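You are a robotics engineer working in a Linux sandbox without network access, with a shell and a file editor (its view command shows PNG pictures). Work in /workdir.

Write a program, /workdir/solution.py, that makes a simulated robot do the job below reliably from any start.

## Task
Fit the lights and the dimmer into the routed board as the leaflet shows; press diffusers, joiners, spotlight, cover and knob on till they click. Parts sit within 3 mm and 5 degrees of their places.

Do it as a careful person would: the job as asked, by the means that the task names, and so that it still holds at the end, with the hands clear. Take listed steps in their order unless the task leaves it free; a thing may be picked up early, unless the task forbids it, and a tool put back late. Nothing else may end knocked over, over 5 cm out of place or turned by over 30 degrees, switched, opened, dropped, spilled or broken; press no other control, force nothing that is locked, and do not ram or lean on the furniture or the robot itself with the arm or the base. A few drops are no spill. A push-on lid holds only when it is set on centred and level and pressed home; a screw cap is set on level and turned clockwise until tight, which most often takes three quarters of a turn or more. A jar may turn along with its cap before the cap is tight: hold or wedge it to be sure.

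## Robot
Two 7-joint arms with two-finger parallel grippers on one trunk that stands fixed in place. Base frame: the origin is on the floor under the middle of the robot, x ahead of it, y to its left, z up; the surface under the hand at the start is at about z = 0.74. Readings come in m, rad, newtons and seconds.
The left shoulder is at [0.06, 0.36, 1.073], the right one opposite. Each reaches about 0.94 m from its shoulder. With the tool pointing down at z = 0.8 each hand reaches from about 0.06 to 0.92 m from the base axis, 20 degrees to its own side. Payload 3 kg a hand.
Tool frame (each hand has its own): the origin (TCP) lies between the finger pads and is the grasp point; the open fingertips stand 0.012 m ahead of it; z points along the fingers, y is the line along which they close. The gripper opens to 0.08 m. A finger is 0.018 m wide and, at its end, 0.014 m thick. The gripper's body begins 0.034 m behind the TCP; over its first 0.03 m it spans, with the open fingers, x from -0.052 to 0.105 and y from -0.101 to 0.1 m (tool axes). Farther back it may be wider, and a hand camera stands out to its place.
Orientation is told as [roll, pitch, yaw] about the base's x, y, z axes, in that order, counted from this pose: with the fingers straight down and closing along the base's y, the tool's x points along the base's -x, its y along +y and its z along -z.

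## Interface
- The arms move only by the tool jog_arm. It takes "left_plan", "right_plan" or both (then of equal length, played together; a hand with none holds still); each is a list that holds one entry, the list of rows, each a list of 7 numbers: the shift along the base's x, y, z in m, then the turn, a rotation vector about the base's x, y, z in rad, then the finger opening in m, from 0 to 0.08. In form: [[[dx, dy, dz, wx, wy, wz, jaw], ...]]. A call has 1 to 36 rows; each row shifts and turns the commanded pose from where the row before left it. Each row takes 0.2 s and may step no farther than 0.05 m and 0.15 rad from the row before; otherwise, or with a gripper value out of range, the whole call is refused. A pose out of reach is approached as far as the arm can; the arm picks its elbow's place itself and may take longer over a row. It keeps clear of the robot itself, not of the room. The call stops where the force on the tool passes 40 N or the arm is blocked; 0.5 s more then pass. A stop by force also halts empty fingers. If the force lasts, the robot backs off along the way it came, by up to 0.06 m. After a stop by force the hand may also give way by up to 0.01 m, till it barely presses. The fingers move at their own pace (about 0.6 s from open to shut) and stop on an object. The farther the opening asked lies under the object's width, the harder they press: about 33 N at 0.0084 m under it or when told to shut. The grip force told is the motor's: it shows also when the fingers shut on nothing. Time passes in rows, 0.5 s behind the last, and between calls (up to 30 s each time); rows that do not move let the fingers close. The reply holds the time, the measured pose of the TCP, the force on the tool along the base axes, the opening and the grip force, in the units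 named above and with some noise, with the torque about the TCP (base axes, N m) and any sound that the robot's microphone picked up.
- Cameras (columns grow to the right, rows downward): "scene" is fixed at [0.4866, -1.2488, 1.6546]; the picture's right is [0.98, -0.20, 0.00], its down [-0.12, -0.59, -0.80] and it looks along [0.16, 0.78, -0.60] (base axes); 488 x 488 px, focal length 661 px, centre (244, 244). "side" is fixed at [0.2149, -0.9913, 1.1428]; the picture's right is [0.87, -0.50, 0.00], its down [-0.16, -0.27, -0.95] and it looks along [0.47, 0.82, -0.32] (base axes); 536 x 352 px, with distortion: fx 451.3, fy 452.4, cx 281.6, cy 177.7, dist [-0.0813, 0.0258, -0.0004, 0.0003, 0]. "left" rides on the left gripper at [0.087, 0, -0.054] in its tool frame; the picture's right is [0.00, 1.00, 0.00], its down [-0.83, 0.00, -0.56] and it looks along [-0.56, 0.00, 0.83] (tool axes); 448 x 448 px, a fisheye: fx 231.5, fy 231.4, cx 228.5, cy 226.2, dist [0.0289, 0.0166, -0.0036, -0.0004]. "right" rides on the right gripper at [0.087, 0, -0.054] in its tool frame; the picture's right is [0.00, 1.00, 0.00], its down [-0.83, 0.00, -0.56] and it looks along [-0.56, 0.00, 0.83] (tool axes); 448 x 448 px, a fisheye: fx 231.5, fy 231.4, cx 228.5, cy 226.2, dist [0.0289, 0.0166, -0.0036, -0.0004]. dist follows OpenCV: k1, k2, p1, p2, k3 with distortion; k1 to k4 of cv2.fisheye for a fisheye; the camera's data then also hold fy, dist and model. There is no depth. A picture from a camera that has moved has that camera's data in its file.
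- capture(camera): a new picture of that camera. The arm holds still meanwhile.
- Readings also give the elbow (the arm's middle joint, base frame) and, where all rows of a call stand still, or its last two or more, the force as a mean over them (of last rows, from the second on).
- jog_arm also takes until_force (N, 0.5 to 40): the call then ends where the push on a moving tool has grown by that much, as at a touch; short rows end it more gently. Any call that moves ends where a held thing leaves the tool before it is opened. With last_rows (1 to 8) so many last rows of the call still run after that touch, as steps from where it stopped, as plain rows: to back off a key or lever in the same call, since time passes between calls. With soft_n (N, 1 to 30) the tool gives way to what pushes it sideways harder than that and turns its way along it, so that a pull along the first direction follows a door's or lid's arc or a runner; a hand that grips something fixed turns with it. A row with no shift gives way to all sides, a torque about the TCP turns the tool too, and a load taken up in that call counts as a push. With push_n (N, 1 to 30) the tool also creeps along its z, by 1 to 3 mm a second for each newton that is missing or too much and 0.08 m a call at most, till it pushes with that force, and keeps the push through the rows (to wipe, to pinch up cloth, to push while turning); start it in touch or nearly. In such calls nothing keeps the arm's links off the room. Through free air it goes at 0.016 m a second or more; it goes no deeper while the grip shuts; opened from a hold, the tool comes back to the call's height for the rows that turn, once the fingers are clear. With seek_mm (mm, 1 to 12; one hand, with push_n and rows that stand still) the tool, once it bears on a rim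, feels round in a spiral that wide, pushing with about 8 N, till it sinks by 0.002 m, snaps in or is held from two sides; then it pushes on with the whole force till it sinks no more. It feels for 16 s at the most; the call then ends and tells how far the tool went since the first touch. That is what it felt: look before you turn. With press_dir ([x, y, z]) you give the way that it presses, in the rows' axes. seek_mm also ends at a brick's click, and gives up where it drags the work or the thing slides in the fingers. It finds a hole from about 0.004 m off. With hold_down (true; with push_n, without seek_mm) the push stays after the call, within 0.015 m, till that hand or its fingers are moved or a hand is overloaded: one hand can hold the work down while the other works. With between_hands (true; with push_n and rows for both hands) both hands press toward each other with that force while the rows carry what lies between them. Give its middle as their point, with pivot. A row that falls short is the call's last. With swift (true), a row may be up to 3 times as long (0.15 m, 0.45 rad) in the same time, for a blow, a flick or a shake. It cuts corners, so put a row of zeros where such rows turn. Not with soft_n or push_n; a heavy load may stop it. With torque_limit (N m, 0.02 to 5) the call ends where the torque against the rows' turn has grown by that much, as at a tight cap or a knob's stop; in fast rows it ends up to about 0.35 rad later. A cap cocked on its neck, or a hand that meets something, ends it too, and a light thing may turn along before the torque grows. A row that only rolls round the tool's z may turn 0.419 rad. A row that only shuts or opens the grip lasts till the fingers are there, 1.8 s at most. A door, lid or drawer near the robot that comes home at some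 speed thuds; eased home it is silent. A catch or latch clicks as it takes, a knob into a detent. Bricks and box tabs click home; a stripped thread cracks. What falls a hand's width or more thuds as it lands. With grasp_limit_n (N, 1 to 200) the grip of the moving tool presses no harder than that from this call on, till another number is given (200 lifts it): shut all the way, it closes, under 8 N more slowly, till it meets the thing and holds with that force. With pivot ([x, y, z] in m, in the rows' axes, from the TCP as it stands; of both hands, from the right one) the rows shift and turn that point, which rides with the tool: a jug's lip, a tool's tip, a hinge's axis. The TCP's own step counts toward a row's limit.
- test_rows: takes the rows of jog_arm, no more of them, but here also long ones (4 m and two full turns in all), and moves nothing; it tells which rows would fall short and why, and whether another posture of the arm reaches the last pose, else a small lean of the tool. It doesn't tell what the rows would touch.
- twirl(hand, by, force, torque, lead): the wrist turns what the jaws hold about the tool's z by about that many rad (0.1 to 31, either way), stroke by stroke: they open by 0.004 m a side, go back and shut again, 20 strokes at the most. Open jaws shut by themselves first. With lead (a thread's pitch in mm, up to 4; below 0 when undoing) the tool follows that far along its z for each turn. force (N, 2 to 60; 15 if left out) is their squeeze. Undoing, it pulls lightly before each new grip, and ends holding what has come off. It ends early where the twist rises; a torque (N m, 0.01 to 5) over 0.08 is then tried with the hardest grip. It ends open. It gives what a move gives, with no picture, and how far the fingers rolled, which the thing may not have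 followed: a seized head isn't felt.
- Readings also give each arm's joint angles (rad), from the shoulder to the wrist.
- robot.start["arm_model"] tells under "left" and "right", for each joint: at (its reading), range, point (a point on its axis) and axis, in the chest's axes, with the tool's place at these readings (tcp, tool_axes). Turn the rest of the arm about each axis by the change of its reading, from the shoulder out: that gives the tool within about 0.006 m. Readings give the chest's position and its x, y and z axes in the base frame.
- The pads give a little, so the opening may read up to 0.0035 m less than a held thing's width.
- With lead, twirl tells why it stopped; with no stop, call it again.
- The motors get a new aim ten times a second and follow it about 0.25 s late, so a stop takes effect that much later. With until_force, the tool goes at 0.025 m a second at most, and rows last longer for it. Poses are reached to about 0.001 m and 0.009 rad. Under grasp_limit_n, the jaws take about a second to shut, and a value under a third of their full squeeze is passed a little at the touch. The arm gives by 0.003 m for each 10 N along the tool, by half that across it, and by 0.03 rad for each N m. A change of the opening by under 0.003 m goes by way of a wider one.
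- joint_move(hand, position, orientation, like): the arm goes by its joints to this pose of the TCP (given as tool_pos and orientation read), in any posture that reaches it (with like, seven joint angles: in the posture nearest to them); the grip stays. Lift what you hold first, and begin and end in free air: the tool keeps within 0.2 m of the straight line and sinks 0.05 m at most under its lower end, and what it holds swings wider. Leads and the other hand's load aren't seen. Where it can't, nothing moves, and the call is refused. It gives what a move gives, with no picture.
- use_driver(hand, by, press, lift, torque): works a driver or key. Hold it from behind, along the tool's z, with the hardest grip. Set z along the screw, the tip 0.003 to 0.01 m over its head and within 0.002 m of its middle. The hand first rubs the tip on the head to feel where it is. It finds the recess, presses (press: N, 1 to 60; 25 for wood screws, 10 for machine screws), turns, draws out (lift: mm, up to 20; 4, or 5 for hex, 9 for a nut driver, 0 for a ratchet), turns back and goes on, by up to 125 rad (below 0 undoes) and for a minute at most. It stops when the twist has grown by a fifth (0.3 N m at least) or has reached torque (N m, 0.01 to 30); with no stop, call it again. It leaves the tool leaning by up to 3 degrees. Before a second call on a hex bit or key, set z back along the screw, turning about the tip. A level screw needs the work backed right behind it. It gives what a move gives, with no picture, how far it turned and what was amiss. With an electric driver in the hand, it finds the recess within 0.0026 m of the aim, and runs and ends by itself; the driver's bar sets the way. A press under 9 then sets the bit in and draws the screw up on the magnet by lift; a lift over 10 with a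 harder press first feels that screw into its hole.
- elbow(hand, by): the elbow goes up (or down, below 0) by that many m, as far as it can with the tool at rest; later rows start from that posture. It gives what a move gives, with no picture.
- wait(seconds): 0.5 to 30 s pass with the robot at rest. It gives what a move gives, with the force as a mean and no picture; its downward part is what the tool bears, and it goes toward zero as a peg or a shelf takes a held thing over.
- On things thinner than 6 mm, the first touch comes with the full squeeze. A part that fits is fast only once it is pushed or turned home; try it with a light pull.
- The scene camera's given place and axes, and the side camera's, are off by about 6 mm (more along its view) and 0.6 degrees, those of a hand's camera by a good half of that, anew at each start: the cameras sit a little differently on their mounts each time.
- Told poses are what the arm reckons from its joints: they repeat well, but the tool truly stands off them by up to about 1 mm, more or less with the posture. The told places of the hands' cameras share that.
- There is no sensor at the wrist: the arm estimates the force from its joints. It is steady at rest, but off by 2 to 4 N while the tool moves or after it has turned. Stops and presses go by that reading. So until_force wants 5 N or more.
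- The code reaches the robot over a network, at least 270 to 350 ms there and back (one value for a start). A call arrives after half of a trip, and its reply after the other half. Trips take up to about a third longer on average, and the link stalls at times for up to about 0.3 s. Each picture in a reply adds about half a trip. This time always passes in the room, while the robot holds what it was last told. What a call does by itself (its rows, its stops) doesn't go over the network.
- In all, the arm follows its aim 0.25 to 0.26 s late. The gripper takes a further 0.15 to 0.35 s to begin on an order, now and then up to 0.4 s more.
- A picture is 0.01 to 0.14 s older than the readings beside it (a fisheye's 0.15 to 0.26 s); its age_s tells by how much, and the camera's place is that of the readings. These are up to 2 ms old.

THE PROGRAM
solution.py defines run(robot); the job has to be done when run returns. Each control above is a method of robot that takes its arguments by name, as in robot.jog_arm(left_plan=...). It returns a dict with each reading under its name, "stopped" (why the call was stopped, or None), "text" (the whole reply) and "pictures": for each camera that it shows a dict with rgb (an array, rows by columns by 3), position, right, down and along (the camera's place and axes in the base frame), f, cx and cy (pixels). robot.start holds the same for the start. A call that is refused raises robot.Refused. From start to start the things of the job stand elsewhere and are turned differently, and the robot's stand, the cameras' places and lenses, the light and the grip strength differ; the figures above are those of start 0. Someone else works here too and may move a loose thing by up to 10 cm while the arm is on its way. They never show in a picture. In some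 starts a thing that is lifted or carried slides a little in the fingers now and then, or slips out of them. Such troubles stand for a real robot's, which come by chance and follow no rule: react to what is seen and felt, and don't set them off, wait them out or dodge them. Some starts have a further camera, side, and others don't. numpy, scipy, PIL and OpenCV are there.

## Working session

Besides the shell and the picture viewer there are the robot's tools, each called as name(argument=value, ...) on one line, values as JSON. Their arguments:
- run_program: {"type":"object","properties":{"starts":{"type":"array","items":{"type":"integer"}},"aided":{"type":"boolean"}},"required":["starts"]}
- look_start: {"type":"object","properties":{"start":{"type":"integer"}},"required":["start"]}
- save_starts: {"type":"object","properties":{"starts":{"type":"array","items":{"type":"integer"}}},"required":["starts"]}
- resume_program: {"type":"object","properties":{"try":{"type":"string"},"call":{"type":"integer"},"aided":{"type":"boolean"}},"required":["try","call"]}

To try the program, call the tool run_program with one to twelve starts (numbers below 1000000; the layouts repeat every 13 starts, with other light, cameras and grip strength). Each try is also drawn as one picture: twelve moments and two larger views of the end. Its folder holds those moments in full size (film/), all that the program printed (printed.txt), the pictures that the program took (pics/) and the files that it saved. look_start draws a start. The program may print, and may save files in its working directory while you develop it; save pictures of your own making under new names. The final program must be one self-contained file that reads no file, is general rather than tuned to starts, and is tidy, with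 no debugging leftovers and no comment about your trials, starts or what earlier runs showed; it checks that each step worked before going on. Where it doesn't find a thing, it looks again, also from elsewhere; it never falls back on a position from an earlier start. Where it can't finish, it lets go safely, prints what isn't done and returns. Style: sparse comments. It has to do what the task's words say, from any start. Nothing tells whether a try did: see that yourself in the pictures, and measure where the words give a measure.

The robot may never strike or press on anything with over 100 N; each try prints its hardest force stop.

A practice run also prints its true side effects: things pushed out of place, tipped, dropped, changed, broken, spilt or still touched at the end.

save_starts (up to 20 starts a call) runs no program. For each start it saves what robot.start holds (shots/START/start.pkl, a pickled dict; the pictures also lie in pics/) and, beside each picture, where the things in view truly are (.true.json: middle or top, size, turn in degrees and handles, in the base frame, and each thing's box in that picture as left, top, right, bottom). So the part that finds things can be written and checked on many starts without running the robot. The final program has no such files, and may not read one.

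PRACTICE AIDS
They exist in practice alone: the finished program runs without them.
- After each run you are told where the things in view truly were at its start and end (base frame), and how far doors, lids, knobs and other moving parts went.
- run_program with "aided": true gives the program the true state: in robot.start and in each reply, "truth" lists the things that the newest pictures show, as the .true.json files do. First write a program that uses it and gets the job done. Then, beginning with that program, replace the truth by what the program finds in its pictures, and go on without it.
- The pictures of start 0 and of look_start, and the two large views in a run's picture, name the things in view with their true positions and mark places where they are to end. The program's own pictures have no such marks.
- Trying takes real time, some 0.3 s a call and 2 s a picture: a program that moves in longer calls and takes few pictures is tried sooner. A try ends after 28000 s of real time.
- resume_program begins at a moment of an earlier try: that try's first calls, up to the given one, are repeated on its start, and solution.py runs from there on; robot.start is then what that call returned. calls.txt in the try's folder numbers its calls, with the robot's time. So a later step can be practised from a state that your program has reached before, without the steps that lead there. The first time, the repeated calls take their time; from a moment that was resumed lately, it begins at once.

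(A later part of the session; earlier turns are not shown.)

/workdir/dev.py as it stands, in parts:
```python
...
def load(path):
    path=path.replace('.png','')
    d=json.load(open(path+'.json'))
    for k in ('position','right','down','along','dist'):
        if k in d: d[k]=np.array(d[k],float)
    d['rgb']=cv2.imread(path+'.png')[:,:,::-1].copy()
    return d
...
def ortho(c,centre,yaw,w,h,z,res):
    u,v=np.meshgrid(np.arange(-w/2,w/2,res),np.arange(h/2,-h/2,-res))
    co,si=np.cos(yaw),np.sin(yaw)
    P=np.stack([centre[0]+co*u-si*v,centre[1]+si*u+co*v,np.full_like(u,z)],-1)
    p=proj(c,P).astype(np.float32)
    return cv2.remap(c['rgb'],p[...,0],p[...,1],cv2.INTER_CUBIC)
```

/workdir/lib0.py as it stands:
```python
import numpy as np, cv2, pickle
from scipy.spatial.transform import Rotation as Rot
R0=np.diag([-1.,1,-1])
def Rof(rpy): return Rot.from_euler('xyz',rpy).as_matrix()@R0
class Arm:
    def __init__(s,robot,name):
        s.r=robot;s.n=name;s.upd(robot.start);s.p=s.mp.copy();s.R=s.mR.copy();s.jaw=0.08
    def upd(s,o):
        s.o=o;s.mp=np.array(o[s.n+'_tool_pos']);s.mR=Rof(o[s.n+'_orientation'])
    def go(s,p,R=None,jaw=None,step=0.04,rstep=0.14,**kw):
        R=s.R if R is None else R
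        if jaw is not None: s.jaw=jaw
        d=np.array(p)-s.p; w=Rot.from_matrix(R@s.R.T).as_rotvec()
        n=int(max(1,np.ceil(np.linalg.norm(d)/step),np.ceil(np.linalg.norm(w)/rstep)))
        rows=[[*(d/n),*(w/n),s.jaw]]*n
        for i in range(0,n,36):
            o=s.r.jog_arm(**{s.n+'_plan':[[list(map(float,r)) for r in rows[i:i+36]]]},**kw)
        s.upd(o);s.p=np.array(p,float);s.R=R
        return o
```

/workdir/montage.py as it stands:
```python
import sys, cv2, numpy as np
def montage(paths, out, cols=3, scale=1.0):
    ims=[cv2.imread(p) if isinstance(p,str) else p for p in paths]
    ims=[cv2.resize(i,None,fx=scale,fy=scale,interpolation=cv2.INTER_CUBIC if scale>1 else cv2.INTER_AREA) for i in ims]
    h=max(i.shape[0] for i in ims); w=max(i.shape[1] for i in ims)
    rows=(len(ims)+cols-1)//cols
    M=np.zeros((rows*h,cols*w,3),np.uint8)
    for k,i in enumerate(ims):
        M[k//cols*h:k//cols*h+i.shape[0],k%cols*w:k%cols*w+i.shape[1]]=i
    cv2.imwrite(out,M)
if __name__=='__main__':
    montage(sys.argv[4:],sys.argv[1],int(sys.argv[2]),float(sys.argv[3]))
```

View /workdir/v/a.png

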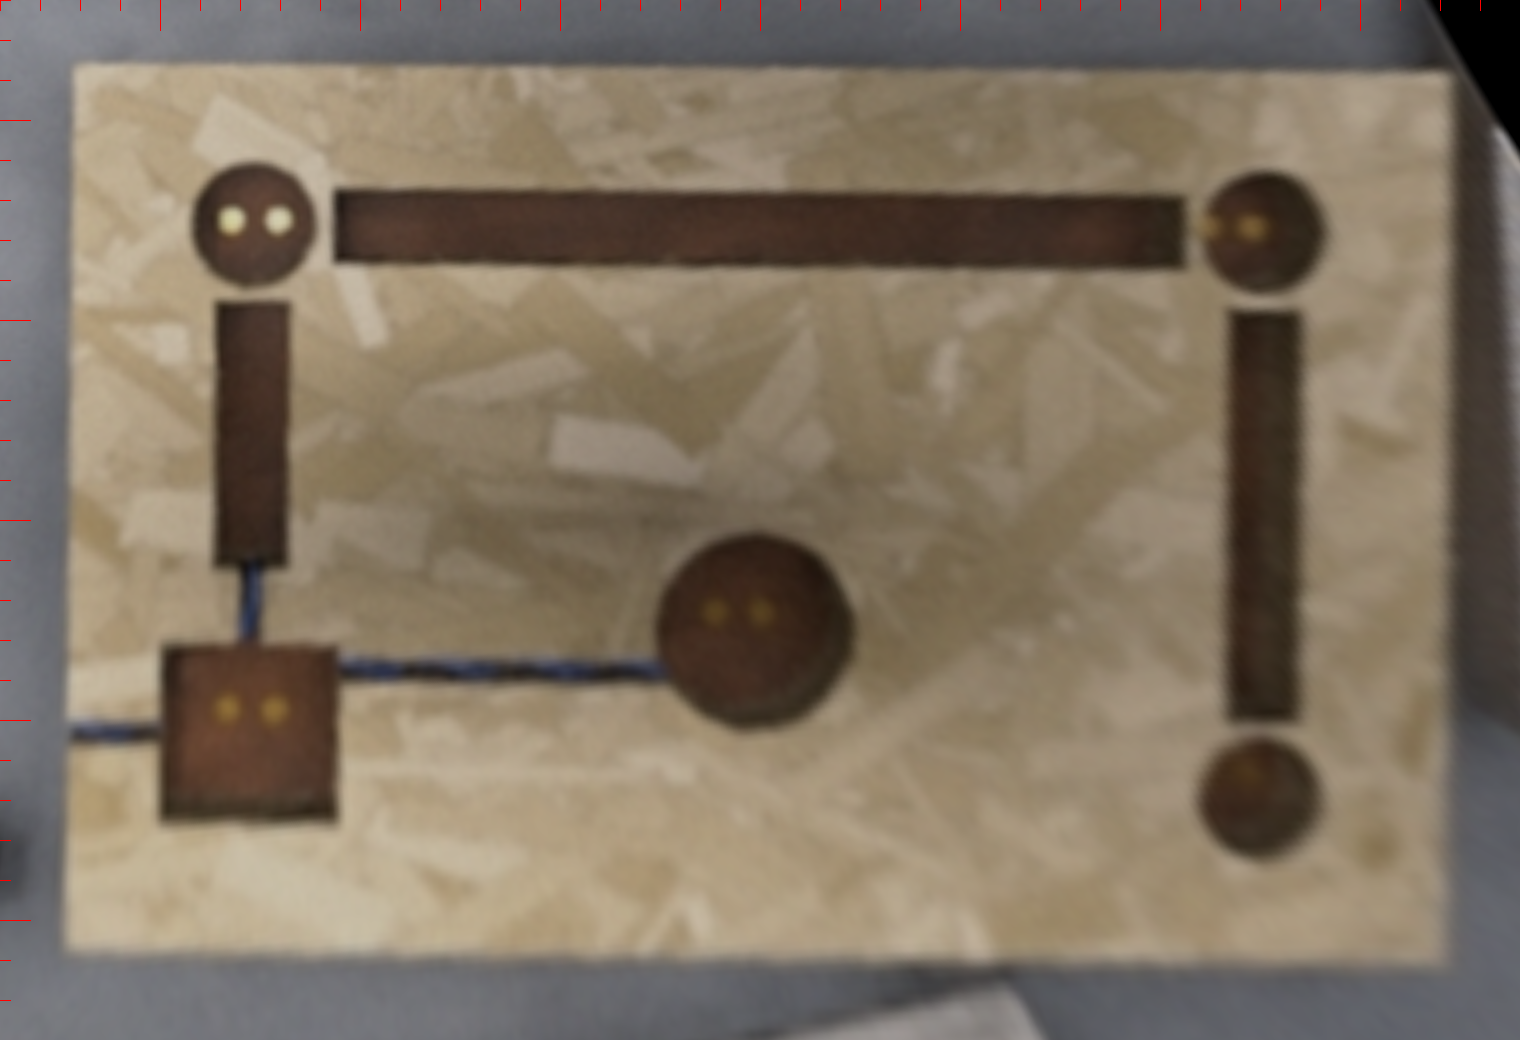

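```bash
cd /workdir; python3 -c "
from dev import *
ims=[]
for s in range(13):
    T=json.load(open(f'shots/{s}/pics/000_scene.true.json'))['things'][0]
    c=load(f'shots/{s}/pics/000_right')
    im=ortho(c,T['centre'],np.radians(T['yaw']),0.38,0.26,0.764,0.001)[:,:,::-1].copy()
    ims.append(im)
montage(ims,'v/a.png',4,1)
ims=[]
for s in range(13):
  for n in ['scene']:
    c=load(f'shots/{s}/pics/000_{n}')
    im=ortho(c,(0.8,-0.1),np.radians(-90),1.4,0.7,0.74,0.002)[:,:,::-1].copy()
    for x in np.arange(0.5,1.15,0.1): cv2.line(im,(0,int((1.15-x)/0.002)),(20,int((1.15-x)/0.002)),(0,0,255))
    ims.append(im)
montage(ims[:12],'v/b.png',3,0.9)
from lib0 import Rof
"

```

```text
(no output)
```

View /workdir/v/a.png

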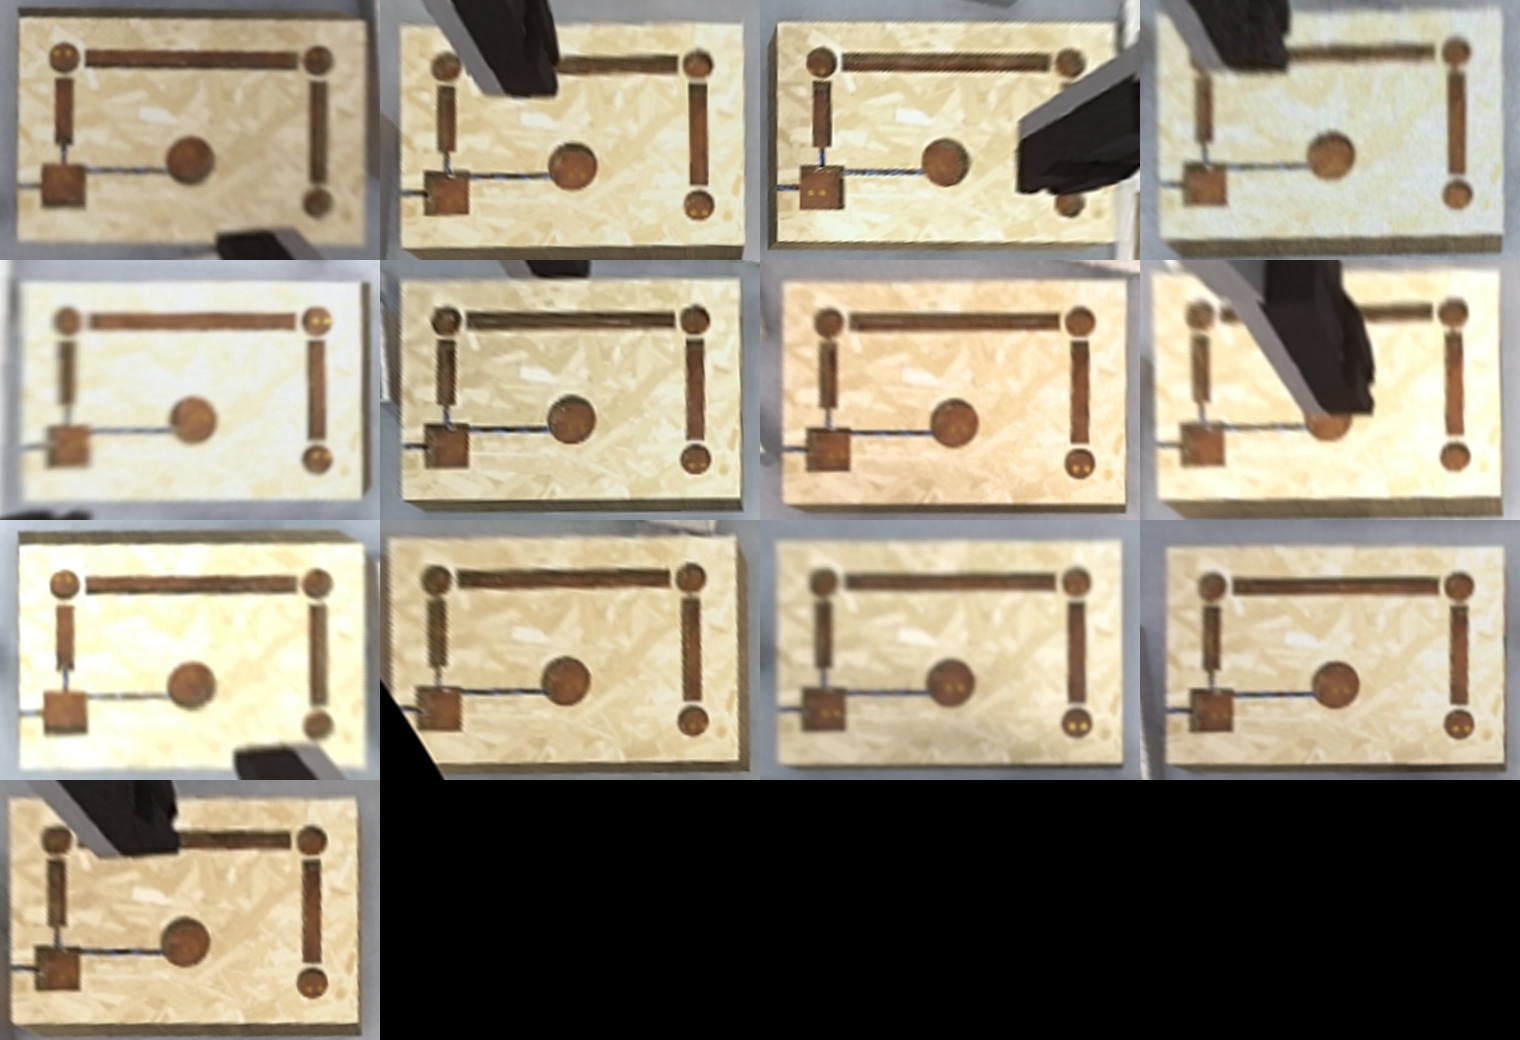

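View /workdir/v/b.png

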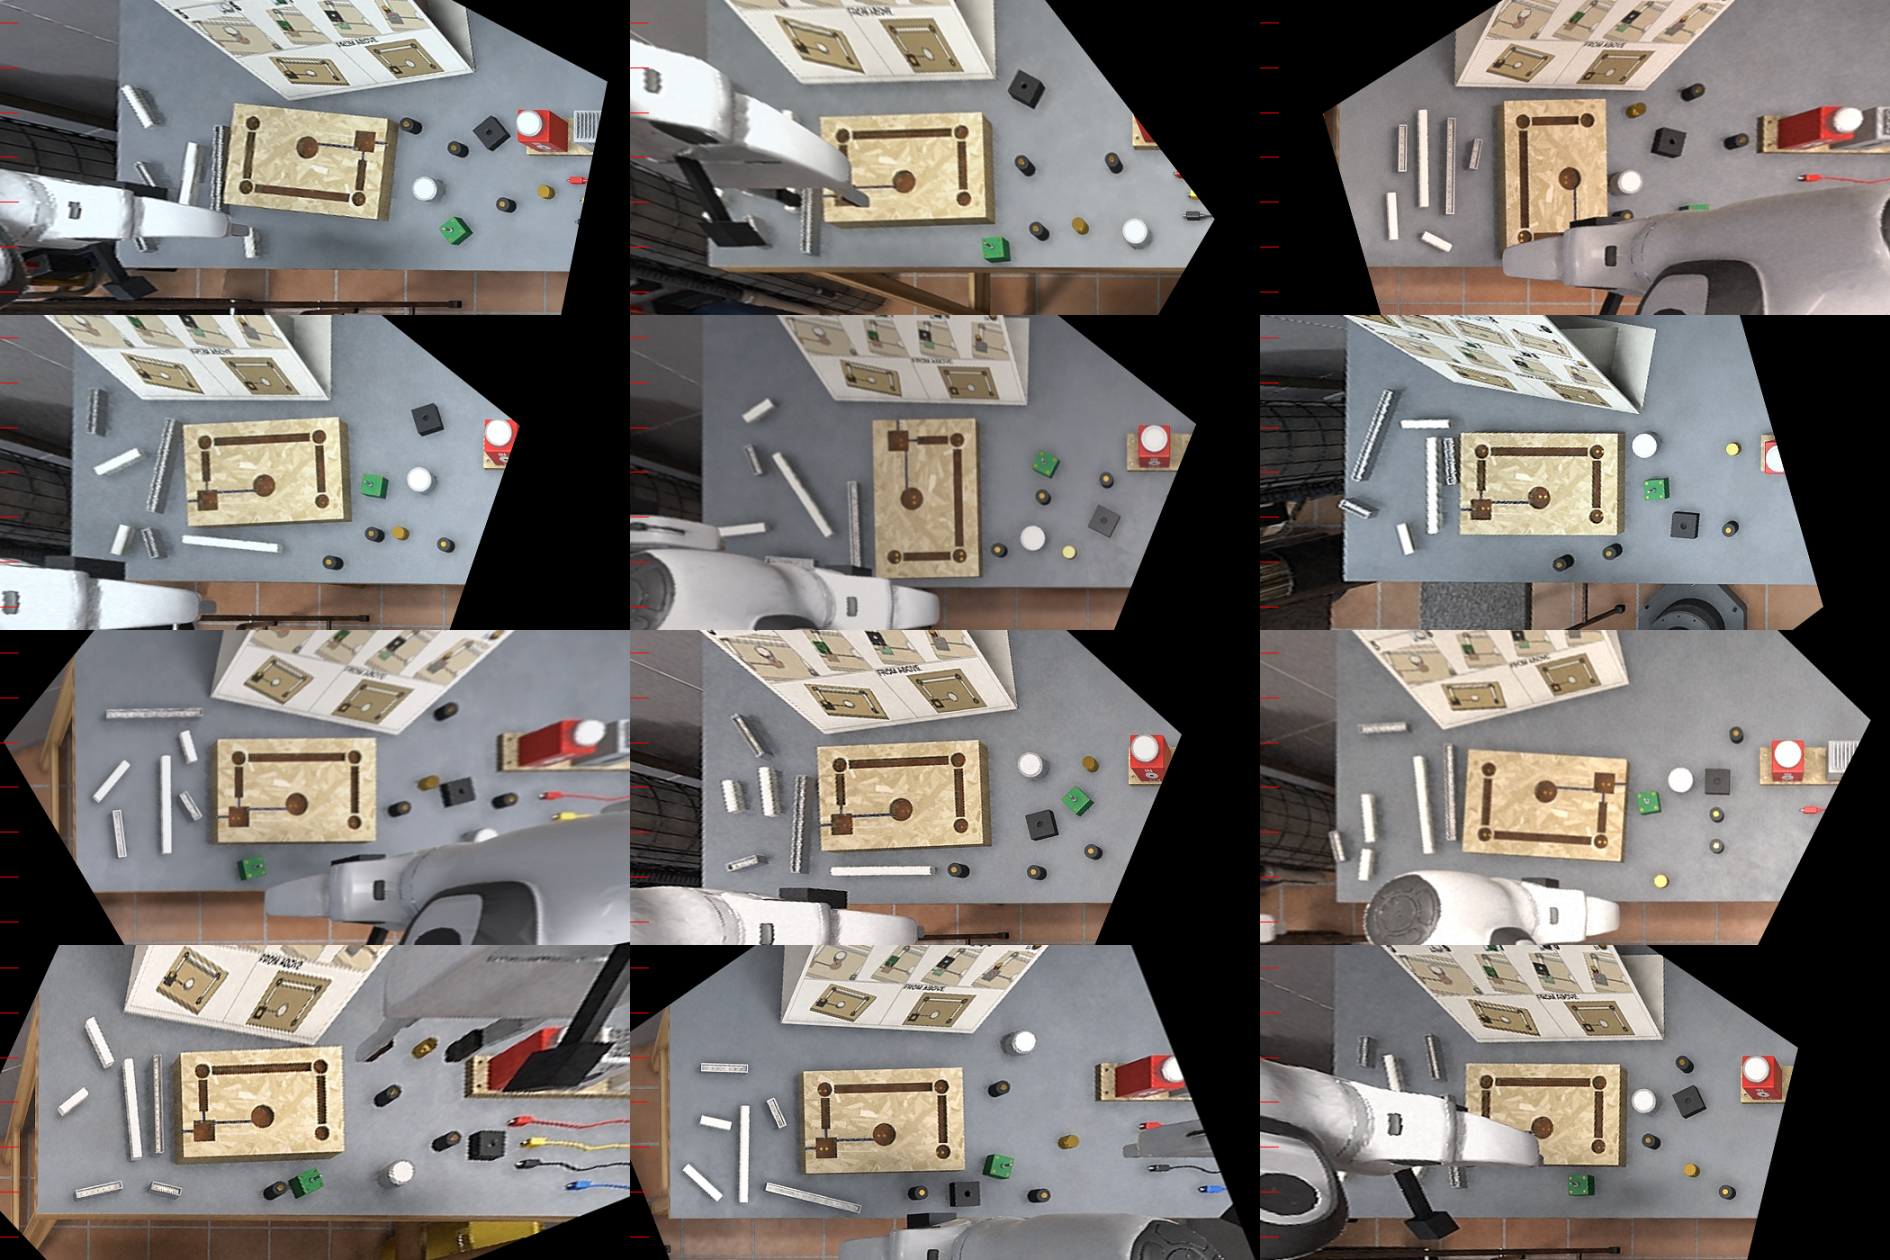

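```bash
cd /workdir; cat > lib0.py <<'E'
import numpy as np, cv2, pickle
from scipy.spatial.transform import Rotation as Rot
R0=np.diag([-1.,1,-1])
def Rof(rpy): return Rot.from_euler('xyz',rpy).as_matrix()@R0
def pose(yaw,lean=0,roll=0):
    "yaw: heading (deg); lean: fingertips swing toward the camera side (deg)"
    return Rot.from_euler('ZYX',[yaw,lean,roll],degrees=True).as_matrix()@R0
def ypr(R): return np.round(Rot.from_matrix(R@R0).as_euler('ZYX',degrees=True),2)
class Arm:
    def __init__(s,robot,name):
        s.r=robot;s.n=name;s.upd(robot.start);s.p=s.mp.copy();s.R=s.mR.copy();s.jaw=min(0.08,robot.start[name+'_finger_gap'])
    def upd(s,o):
        s.o=o;s.mp=np.array(o[s.n+'_tool_pos']);s.mR=Rof(o[s.n+'_orientation']);s.F=np.array(o[s.n+'_ft_force']);s.gap=o[s.n+'_finger_gap']
    def jog(s,rows,**kw):
        o=s.r.jog_arm(**{s.n+'_plan':[[list(map(float,r)) for r in rows]]},**kw); s.upd(o); return o
    def go(s,p=None,R=None,jaw=None,step=0.04,rstep=0.14,still=0,**kw):
        R=s.R if R is None else R
        p=s.p if p is None else np.array(p,float)
        if jaw is not None: s.jaw=jaw
        d=p-s.p; w=Rot.from_matrix(R@s.R.T).as_rotvec()
        n=int(max(1,np.ceil(np.linalg.norm(d)/step),np.ceil(np.linalg.norm(w)/rstep)))
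        rows=[[*(d/n),*(w/n),s.jaw]]*n+[[0]*6+[s.jaw]]*still
        for i in range(0,len(rows),36):
            o=s.jog(rows[i:i+36],**kw)
            if o['stopped']: break
        s.p=p;s.R=R
        if o['stopped'] or np.linalg.norm(s.mp-p)>0.004:
            s.p=s.mp.copy();s.R=s.mR.copy()
        return o
    def show(s,tag='',full=False):
        o=s.o
        print(tag,o['time'],'p',s.mp,'err',np.round((s.mp-s.p)*1000,1),ypr(s.mR),'F',s.F,'T',o[s.n+'_torque'],'gap',s.gap,o[s.n+'_gripper_force'],'q',o[s.n+'_joint angles'],'|',o['stopped'])
        ex=[l for l in o['text'].split('\n') if not l.startswith(('left_','right_','time','chest','left joints','right joints'))]
        if ex: print('     ',ex)
def truth(o,name): return [t for t in o['truth'] if t['name']==name]
E
cat lib0.py > solution.py; cat >> solution.py <<'E'
def run(robot):
    L=Arm(robot,'left');A=Arm(robot,'right')
    L.go([0.5,0.4,1.05])
    A.go([0.62,-0.15,0.85],pose(0),jaw=0.0);A.show()
    A.go([0.62,-0.15,0.77]);A.show()
    A.go([0.62,-0.15,0.745],step=0.002,until_force=5);A.show('table')
    A.go([0.62,-0.15,0.758]);A.show()
    robot.capture(camera='side')
    A.go([0.645,-0.15,0.758]);A.show()
    A.go([0.68,-0.15,0.758],step=0.002,until_force=12,still=3);A.show('board')
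    o=robot.capture(camera='scene');print(truth(o,'routed board'))
    A.go([0.62,-0.15,0.76]);A.show()
    A.go([0.62,-0.15,0.9]);A.show()
    A.go([0.62,-0.15,0.9],pose(90));A.show()
    robot.capture(camera='side');robot.capture(camera='scene')
    A.go([0.62,-0.15,0.9],pose(180));A.show()
    robot.capture(camera='side');robot.capture(camera='scene')
    for lean in (0,15,30,40,45,50):
        A.go([0.62,-0.15,0.8],pose(180,lean));A.show()
        A.go([0.62,-0.15,0.74],step=0.002,until_force=5);A.show('lean %d'%lean)
        o=robot.wait(seconds=0.5);A.upd(o);A.show()
        robot.capture(camera='side');robot.capture(camera='right')
        A.go([0.62,-0.15,0.8])
    A.go([0.62,-0.15,0.9],pose(180,0));A.show()
    A.go([0.8,-0.36,0.9],pose(180,30));A.show()
    for x in (0.86,0.9,0.92,0.93,0.94):
      for lean in (20,30,35,40,45):
        R=pose(180,lean); w=Rot.from_matrix(R@A.R.T).as_rotvec()
        o=robot.test_rows(right_plan=[[[x-A.p[0],0,0.76-A.p[2],*map(float,w),0.0]]])
        print(x,lean,o['text'][:400])
E
```

```text
(no output)
```

run_program(starts=[0], aided=true)

```text
start 0: the program ran to its end; ended at 109 s after 80 calls; force stops 1, the hardest at 40 N; side effects: none; picture: runs/003_start0/film.png
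truly, at the start (base frame, m): routed board middle [0.783, -0.09, 0.752], turned 85.0 degrees; long light bar middle [0.759, 0.118, 0.748], turned -1.0 degrees; medium light bar middle [0.736, 0.27, 0.748], turned 32.0 degrees; short light bar middle [0.615, 0.293, 0.748], turned 25.0 degrees; dimmer module middle [0.636, -0.409, 0.759], turned 39.0 degrees; long diffuser middle [0.72, 0.189, 0.748], turned -8.0 degrees; medium diffuser middle [0.904, 0.3, 0.748], turned 32.0 degrees; short diffuser middle [0.606, 0.046, 0.748], turned -173.0 degrees; round joiner middle [0.693, -0.521, 0.751], turned -66.0 degrees; round joiner middle [0.867, -0.308, 0.751], turned -28.0 degrees; round joiner middle [0.815, -0.413, 0.751], turned 2.0 degrees; round spotlight middle [0.726, -0.35, 0.751], turned 83.0 degrees; dimmer cover middle [0.853, -0.484, 0.747], turned -50.0 degrees; dimmer knob middle [0.723, -0.608, 0.749], turned -108.0 degrees
truly, at the end (base frame, m): routed board middle [0.8, -0.087, 0.752], turned 88.0 degrees; long light bar middle [0.759, 0.118, 0.748], turned -1.0 degrees; medium light bar middle [0.736, 0.27, 0.748], turned 32.0 degrees; short light bar middle [0.615, 0.293, 0.748], turned 25.0 degrees; dimmer module middle [0.636, -0.409, 0.759], turned 39.0 degrees; long diffuser middle [0.72, 0.189, 0.748], turned -8.0 degrees; medium diffuser middle [0.904, 0.3, 0.748], turned 32.0 degrees; short diffuser middle [0.606, 0.046, 0.748], turned -173.0 degrees; round joiner middle [0.693, -0.521, 0.751], turned -66.0 degrees; round joiner middle [0.867, -0.308, 0.751], turned -28.0 degrees; round joiner middle [0.815, -0.413, 0.751], turned 2.0 degrees; round spotlight middle [0.726, -0.35, 0.751], turned 83.0 degrees; dimmer cover middle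 [0.853, -0.484, 0.747], turned -50.0 degrees; dimmer knob middle [0.723, -0.608, 0.749], turned -108.0 degrees; light panel leaflet middle [1.052, -0.218, 0.873], turned -81.0 degrees; red plug middle [0.75, -0.675, 0.747], turned 90.0 degrees
 | None
      ['stops so far: 1, the hardest at 40 N']
lean 50 91.7 p [ 0.6202 -0.1497  0.7547] err [0. 0. 0.] [1.7998e+02 4.9900e+01 1.7000e-01] F [ 1.7 -1.6  0.5] T [0.11, 0.05, 0.3] gap 0.0 0.1 q [0.328, 0.668, 0.052, 2.063, -2.499, 0.522, -0.356] | stopped in row 27 (right hand): the force on the tool changed by as much as was asked; the commanded pose now lies on the row's line, as far along as the tool got
      ['stops so far: 1, the hardest at 40 N', "stopped in row 27 (right hand): the force on the tool changed by as much as was asked; the commanded pose now lies on the row's line, as far along as the tool got"]
 93.1 p [ 0.6204 -0.1497  0.7547] err [0.2 0.  0. ] [1.7998e+02 4.9900e+01 1.7000e-01] F [ 1.6 -1.9  0. ] T [0.09, 0.01, 0.33] gap 0.0 0.1 q [0.328, 0.668, 0.052, 2.063, -2.499, 0.522, -0.356] | None
      ['stops so far: 1, the hardest at 40 N']
 97.8 p [ 0.6192 -0.1501  0.9001] err [-0.8 -0.1  0.1] [ 1.7979e+02 -1.1000e-01 -2.3000e-01] F [ 0.7  1.4 -0.8] T [-0.16, 0.14, 0.02] gap 0.0 0.0 q [-0.147, 0.426, 0.524, 2.032, -0.3, 0.757, -2.58] | None
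      ['stops so far: 1, the hardest at 40 N']
 100.1 p [ 0.7996 -0.3594  0.9   ] err [-0.4  0.6  0. ] [-1.7991e+02  2.9790e+01 -1.7000e-01] F [-0.1  0.5  0.6] T [0.0, -0.03, 0.04] gap 0.0 0.1 q [-0.314, 0.665, 0.302, 1.791, -0.571, 0.22, -2.738] | None
      ['stops so far: 1, the hardest at 40 N']
0.86 20 every row is in reach
0.86 30 every row is in reach
0.86 35 every row is in reach
0.86 40 every row is in reach
0.86 45 every row is in reach
0.9 20 every row is in reach
0.9 30 every row is in reach
0.9 35 every row is in reach
0.9 40 every row is in reach
0.9 45 every row is in reach
0.92 20 every row is in reach
0.92 30 every row is in reach
0.92 35 every row is in reach
0.92 40 every row is in reach
0.92 45 every row is in reach
0.93 20 right hand would fall short: row 1 (row 1: the arm is stretched; short by 0.013 m and 0.017 rad; no clear posture reaches the last pose from here)
0.93 30 every row is in reach
0.93 35 every row is in reach
0.93 40 every row is in reach
0.93 45 every row is in reach
0.94 20 right hand would fall short: row 1 (row 1: the arm is stretched; short by 0.023 m and 0.017 rad; no clear posture reaches the last pose from here)
0.94 30 right hand would fall short: row 1 (row 1: the arm is stretched; short by 0.003 m and 0.0 rad; no clear posture reaches the last pose from here)
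0.94 35 every row is in reach
0.94 40 every row is in reach
0.94 45 every row is in reach
```

```bash
cd /workdir; grep -v "^      \[" runs/003_start0/printed.txt | sed 's/stopped in row/STOP/; s/the force on the tool changed.*/touch/' | head -48 | cut -c1-260; ls runs/003_start0/pics | grep png | tr '\n' ' '
```

```text
 4.0 p [ 0.6198 -0.1498  0.85  ] err [-0.2  0.2  0. ] [ 0.    0.   -0.17] F [-0.1  0.   0.6] T [-0.09, -0.03, 0.04] gap 0.0 22.9 q [0.241, 0.473, 0.12, 2.037, -0.096, 0.637, 0.424] | None
 5.2 p [ 0.6199 -0.1494  0.7705] err [-0.1  0.6  0.5] [ 0.   -0.06  0.  ] F [ 0.  -0.3  0.1] T [0.12, -0.08, 0.06] gap 0.0 22.6 q [0.26, 0.646, 0.094, 2.002, -0.122, 0.497, 0.442] | None
table 8.6 p [ 0.6208 -0.1496  0.7518] err [0. 0. 0.] [0. 0. 0.] F [0.7 1.  0.5] T [-0.22, 0.15, -0.14] gap 0.0 23.0 q [0.265, 0.691, 0.087, 1.986, -0.126, 0.469, 0.445] | STOP 12 (right hand): touch
 9.7 p [ 0.6194 -0.1503  0.7588] err [-0.6 -0.3  0.8] [ 0.   -0.06 -0.06] F [ 1.2  1.  -0.3] T [-0.31, 0.21, -0.17] gap 0.0 23.0 q [0.264, 0.672, 0.089, 1.997, -0.124, 0.476, 0.443] | None
 11.3 p [ 0.6445 -0.1497  0.758 ] err [-0.5  0.3  0. ] [ 0.    0.11 -0.06] F [ 1.1  0.2 -0.8] T [-0.09, 0.16, -0.14] gap 0.0 23.2 q [0.253, 0.721, 0.091, 1.899, -0.119, 0.529, 0.422] | None
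board 16.4 p [ 0.678  -0.1506  0.759 ] err [-2.  -0.6  1. ] [-0.   -0.06 -0.11] F [-3.4  0.1  0.7] T [-0.04, -0.04, -0.03] gap 0.0 22.9 q [0.243, 0.787, 0.089, 1.763, -0.115, 0.595, 0.4] | None
[{'name': 'routed board', 'centre': [0.8, -0.087, 0.752], 'size': [0.34, 0.22, 0.024], 'yaw': 88.0, 'tilt': 0, 'foot_top_z': [0.74, 0.764]}]
 18.2 p [ 0.6179 -0.1511  0.76  ] err [-2.1 -1.1  0. ] [ 0.   -0.17  0.  ] F [ 0.8 -0.2 -0.4] T [0.04, 0.03, 0.07] gap 0.0 22.7 q [0.265, 0.665, 0.086, 2.007, -0.122, 0.471, 0.443] | None
 19.8 p [ 0.6184 -0.1508  0.9006] err [-1.6 -0.8  0.6] [-0.   -0.06 -0.11] F [-0.2 -0.4 -0.3] T [0.0, -0.11, 0.07] gap 0.0 22.8 q [0.237, 0.37, 0.126, 2.044, -0.07, 0.731, 0.407] | None
 23.1 p [ 0.6184 -0.1506  0.9007] err [-1.6 -0.6  0.7] [90.18 -0.23  0.  ] F [-0.6  3.7  0.8] T [-0.18, -0.35, 0.05] gap 0.0 23.1 q [-0.003, 0.393, 0.374, 2.04, -0.202, 0.742, -1.08] | None
 27.4 p [ 0.6189 -0.1503  0.9006] err [-1.1 -0.3  0.6] [-1.7979e+02 -1.7000e-01  1.1000e-01] F [-1.7  4.6  0.2] T [-0.15, -0.61, 0.07] gap 0.0 22.7 q [-0.246, 0.454, 0.632, 2.025, -0.377, 0.782, -2.536] | None
 30.0 p [ 0.6184 -0.1499  0.7995] err [-1.6  0.1 -0.5] [ 1.7998e+02 -3.4000e-01  1.1000e-01] F [-1.7  4.9  0.4] T [-0.21, -0.68, 0.06] gap 0.0 22.9 q [-0.15, 0.656, 0.504, 2.0, -0.532, 0.621, -2.431] | None
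lean 0 36.3 p [ 0.6193 -0.1502  0.7522] err [0. 0. 0.] [ 1.7997e+02 -2.3000e-01  1.1000e-01] F [-0.3  1.1  1.3] T [-0.1, 0.06, 0.18] gap 0.0 22.9 q [-0.105, 0.761, 0.442, 1.96, -0.593, 0.557, -2.395] | STOP 27 (right hand): touch
 37.7 p [ 0.6193 -0.1503  0.7522] err [ 0.  -0.1  0. ] [ 1.7997e+02 -2.3000e-01  1.1000e-01] F [-0.3  0.9  1.6] T [-0.09, 0.06, 0.2] gap 0.0 23.4 q [-0.105, 0.761, 0.442, 1.96, -0.593, 0.557, -2.395] | None
 41.4 p [ 0.6196 -0.1501  0.8001] err [-0.4 -0.1  0.1] [-179.79   15.18   -0.34] F [-0.7  1.1  0.3] T [-0.07, 0.02, 0.05] gap 0.0 23.1 q [0.019, 0.581, 0.279, 2.126, -0.846, 0.279, -2.112] | None
lean 15 47.6 p [ 0.6193 -0.1502  0.7538] err [0. 0. 0.] [-179.79   15.07   -0.23] F [-0.3 -0.2  0.7] T [0.04, -0.09, 0.0] gap 0.0 23.1 q [0.093, 0.691, 0.188, 2.068, -0.932, 0.216, -2.025] | STOP 27 (right hand): touch
 49.0 p [ 0.6194 -0.1503  0.7538] err [ 0.1 -0.1  0. ] [-179.79   15.07   -0.23] F [ 0.2 -0.2 -0.8] T [0.07, -0.12, 0.0] gap 0.0 23.4 q [0.093, 0.691, 0.188, 2.068, -0.932, 0.216, -2.025] | None
 52.8 p [ 0.6202 -0.1491  0.7998] err [ 0.2  0.9 -0.2] [1.7991e+02 3.0310e+01 1.7000e-01] F [ 1.8  0.7 -1.3] T [-0.02, 0.01, -0.09] gap 0.0 22.8 q [0.475, 0.597, -0.232, 2.054, -1.637, 0.031, -1.194] | None
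lean 30 59.0 p [ 0.6203 -0.1505  0.7549] err [0. 0. 0.] [1.7979e+02 3.0310e+01 1.7000e-01] F [-2.1 -0.1  0.5] T [-0.04, 0.1, 0.02] gap 0.0 23.5 q [0.429, 0.71, -0.173, 1.953, -1.883, 0.056, -0.942] | STOP 27 (right hand): touch
 60.4 p [ 0.6205 -0.1504  0.7549] err [0.2 0.1 0. ] [1.7979e+02 3.0310e+01 1.7000e-01] F [-1.4 -0.2  0.6] T [0.0, 0.14, -0.01] gap 0.0 22.6 q [0.428, 0.71, -0.173, 1.953, -1.885, 0.058, -0.941] | None
 64.0 p [ 0.6202 -0.1489  0.8005] err [0.2 1.1 0.5] [-179.79   39.99    0.  ] F [-1.5 -0.8  0.9] T [0.07, 0.01, 0.05] gap 0.0 23.1 q [0.38, 0.576, -0.068, 2.035, -2.227, 0.222, -0.632] | None
lean 40 70.1 p [ 0.62   -0.1491  0.755 ] err [0. 0. 0.] [-1.7979e+02  3.9880e+01  1.1000e-01] F [-0.2  1.1  0.2] T [-0.03, -0.12, -0.06] gap 0.0 23.2 q [0.339, 0.684, -0.012, 1.983, -2.321, 0.278, -0.541] | STOP 27 (right hand): touch
 71.4 p [ 0.6201 -0.1489  0.755 ] err [0.1 0.2 0. ] [-1.7979e+02  3.9880e+01  1.1000e-01] F [-0.7  1.8 -0.3] T [-0.07, -0.2, -0.07] gap 0.0 22.7 q [0.339, 0.684, -0.012, 1.981, -2.321, 0.279, -0.541] | None
 74.9 p [ 0.6197 -0.1503  0.8   ] err [-0.3 -0.3  0. ] [179.85  45.03  -0.52] F [0.  0.9 0.1] T [-0.05, -0.08, -0.03] gap 0.0 23.3 q [0.342, 0.562, 0.0, 2.072, -2.374, 0.34, -0.489] | None
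lean 45 80.8 p [ 0.6199 -0.15    0.7549] err [0. 0. 0.] [179.91  45.03  -0.4 ] F [-0.5 -0.2 -0.8] T [-0.03, -0.14, -0.1] gap 0.0 0.1 q [0.319, 0.672, 0.035, 2.025, -2.445, 0.401, -0.421] | STOP 26 (right hand): the force on the tool passed its limit at 40 N (t
 82.1 p [ 0.6196 -0.1498  0.7549] err [-0.3  0.2  0. ] [179.91  45.03  -0.4 ] F [-0.2  0.6 -0.9] T [-0.05, -0.16, -0.16] gap 0.0 0.1 q [0.321, 0.672, 0.035, 2.025, -2.445, 0.401, -0.419] | None
 85.5 p [ 0.62   -0.1499  0.8005] err [0.  0.1 0.5] [1.7998e+02 4.9900e+01 1.7000e-01] F [-0.1 -1.4 -1.5] T [0.01, -0.15, 0.09] gap 0.0 0.0 q [0.34, 0.553, 0.03, 2.11, -2.44, 0.459, -0.419] | None
lean 50 91.7 p [ 0.6202 -0.1497  0.7547] err [0. 0. 0.] [1.7998e+02 4.9900e+01 1.7000e-01] F [ 1.7 -1.6  0.5] T [0.11, 0.05, 0.3] gap 0.0 0.1 q [0.328, 0.668, 0.052, 2.063, -2.499, 0.522, -0.356] | STOP 27 (right hand): touch
 93.1 p [ 0.6204 -0.1497  0.7547] err [0.2 0.  0. ] [1.7998e+02 4.9900e+01 1.7000e-01] F [ 1.6 -1.9  0. ] T [0.09, 0.01, 0.33] gap 0.0 0.1 q [0.328, 0.668, 0.052, 2.063, -2.499, 0.522, -0.356] | None
 97.8 p [ 0.6192 -0.1501  0.9001] err [-0.8 -0.1  0.1] [ 1.7979e+02 -1.1000e-01 -2.3000e-01] F [ 0.7  1.4 -0.8] T [-0.16, 0.14, 0.02] gap 0.0 0.0 q [-0.147, 0.426, 0.524, 2.032, -0.3, 0.757, -2.58] | None
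 100.1 p [ 0.7996 -0.3594  0.9   ] err [-0.4  0.6  0. ] [-1.7991e+02  2.9790e+01 -1.7000e-01] F [-0.1  0.5  0.6] T [0.0, -0.03, 0.04] gap 0.0 0.1 q [-0.314, 0.665, 0.302, 1.791, -0.571, 0.22, -2.738] | None
0.86 20 every row is in reach
0.86 30 every row is in reach
0.86 35 every row is in reach
0.86 40 every row is in reach
0.86 45 every row is in reach
0.9 20 every row is in reach
0.9 30 every row is in reach
0.9 35 every row is in reach
0.9 40 every row is in reach
0.9 45 every row is in reach
0.92 20 every row is in reach
0.92 30 every row is in reach
0.92 35 every row is in reach
0.92 40 every row is in reach
0.92 45 every row is in reach
0.93 20 right hand would fall short: row 1 (row 1: the arm is stretched; short by 0.013 m and 0.017 rad; no clear posture reaches the last pose from here)
0.93 30 every row is in reach
000_left.png 000_right.png 000_scene.png 000_side.png 007_side.png 012_scene.png 017_side.png 018_scene.png 020_side.png 021_scene.png 026_side.png 027_right.png 034_side.png 035_right.png 042_side.png 043_right.png 049_side.png 050_right.png 056_side.png 057_right.png 063_side.png 064_right.png 
```

View /workdir/runs/003_start0/film.png

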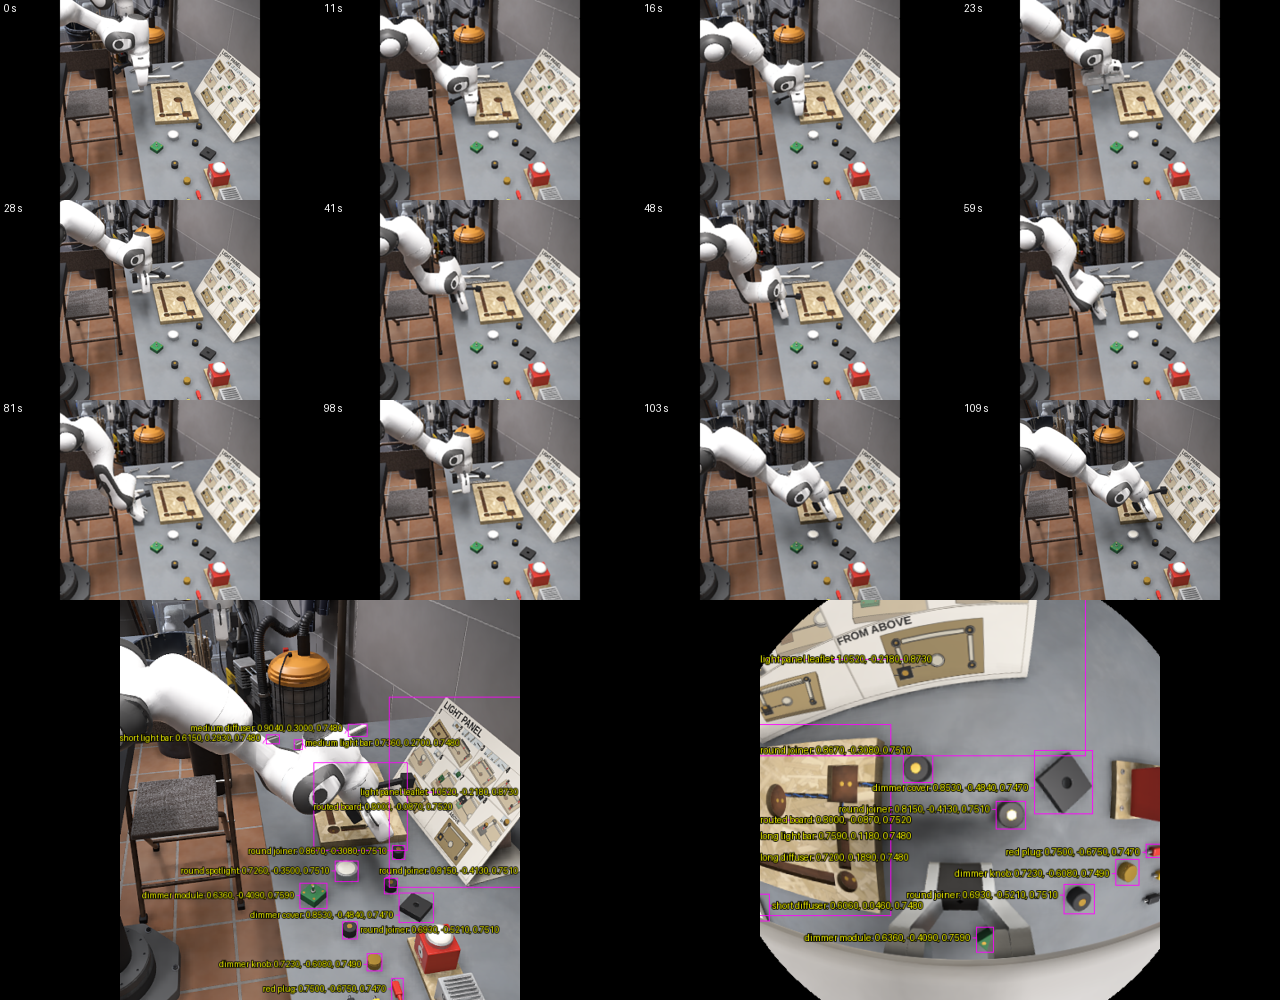

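```bash
cd /workdir; python3 -c "
from dev import *
P='runs/003_start0/pics/'
ims=[]
for f in ['007','017','020','026','042','063']:
    im=cv2.imread(P+f+'_side.png')
    ims.append(im[20:250,130:360])
montage(ims,'v/a.png',3,2.7)
ims=[cv2.imread(P+f+'_right.png') for f in ['027','035','043','050','057','064']]
montage(ims,'v/b.png',3,1.3)
"

```

```text
(no output)
```

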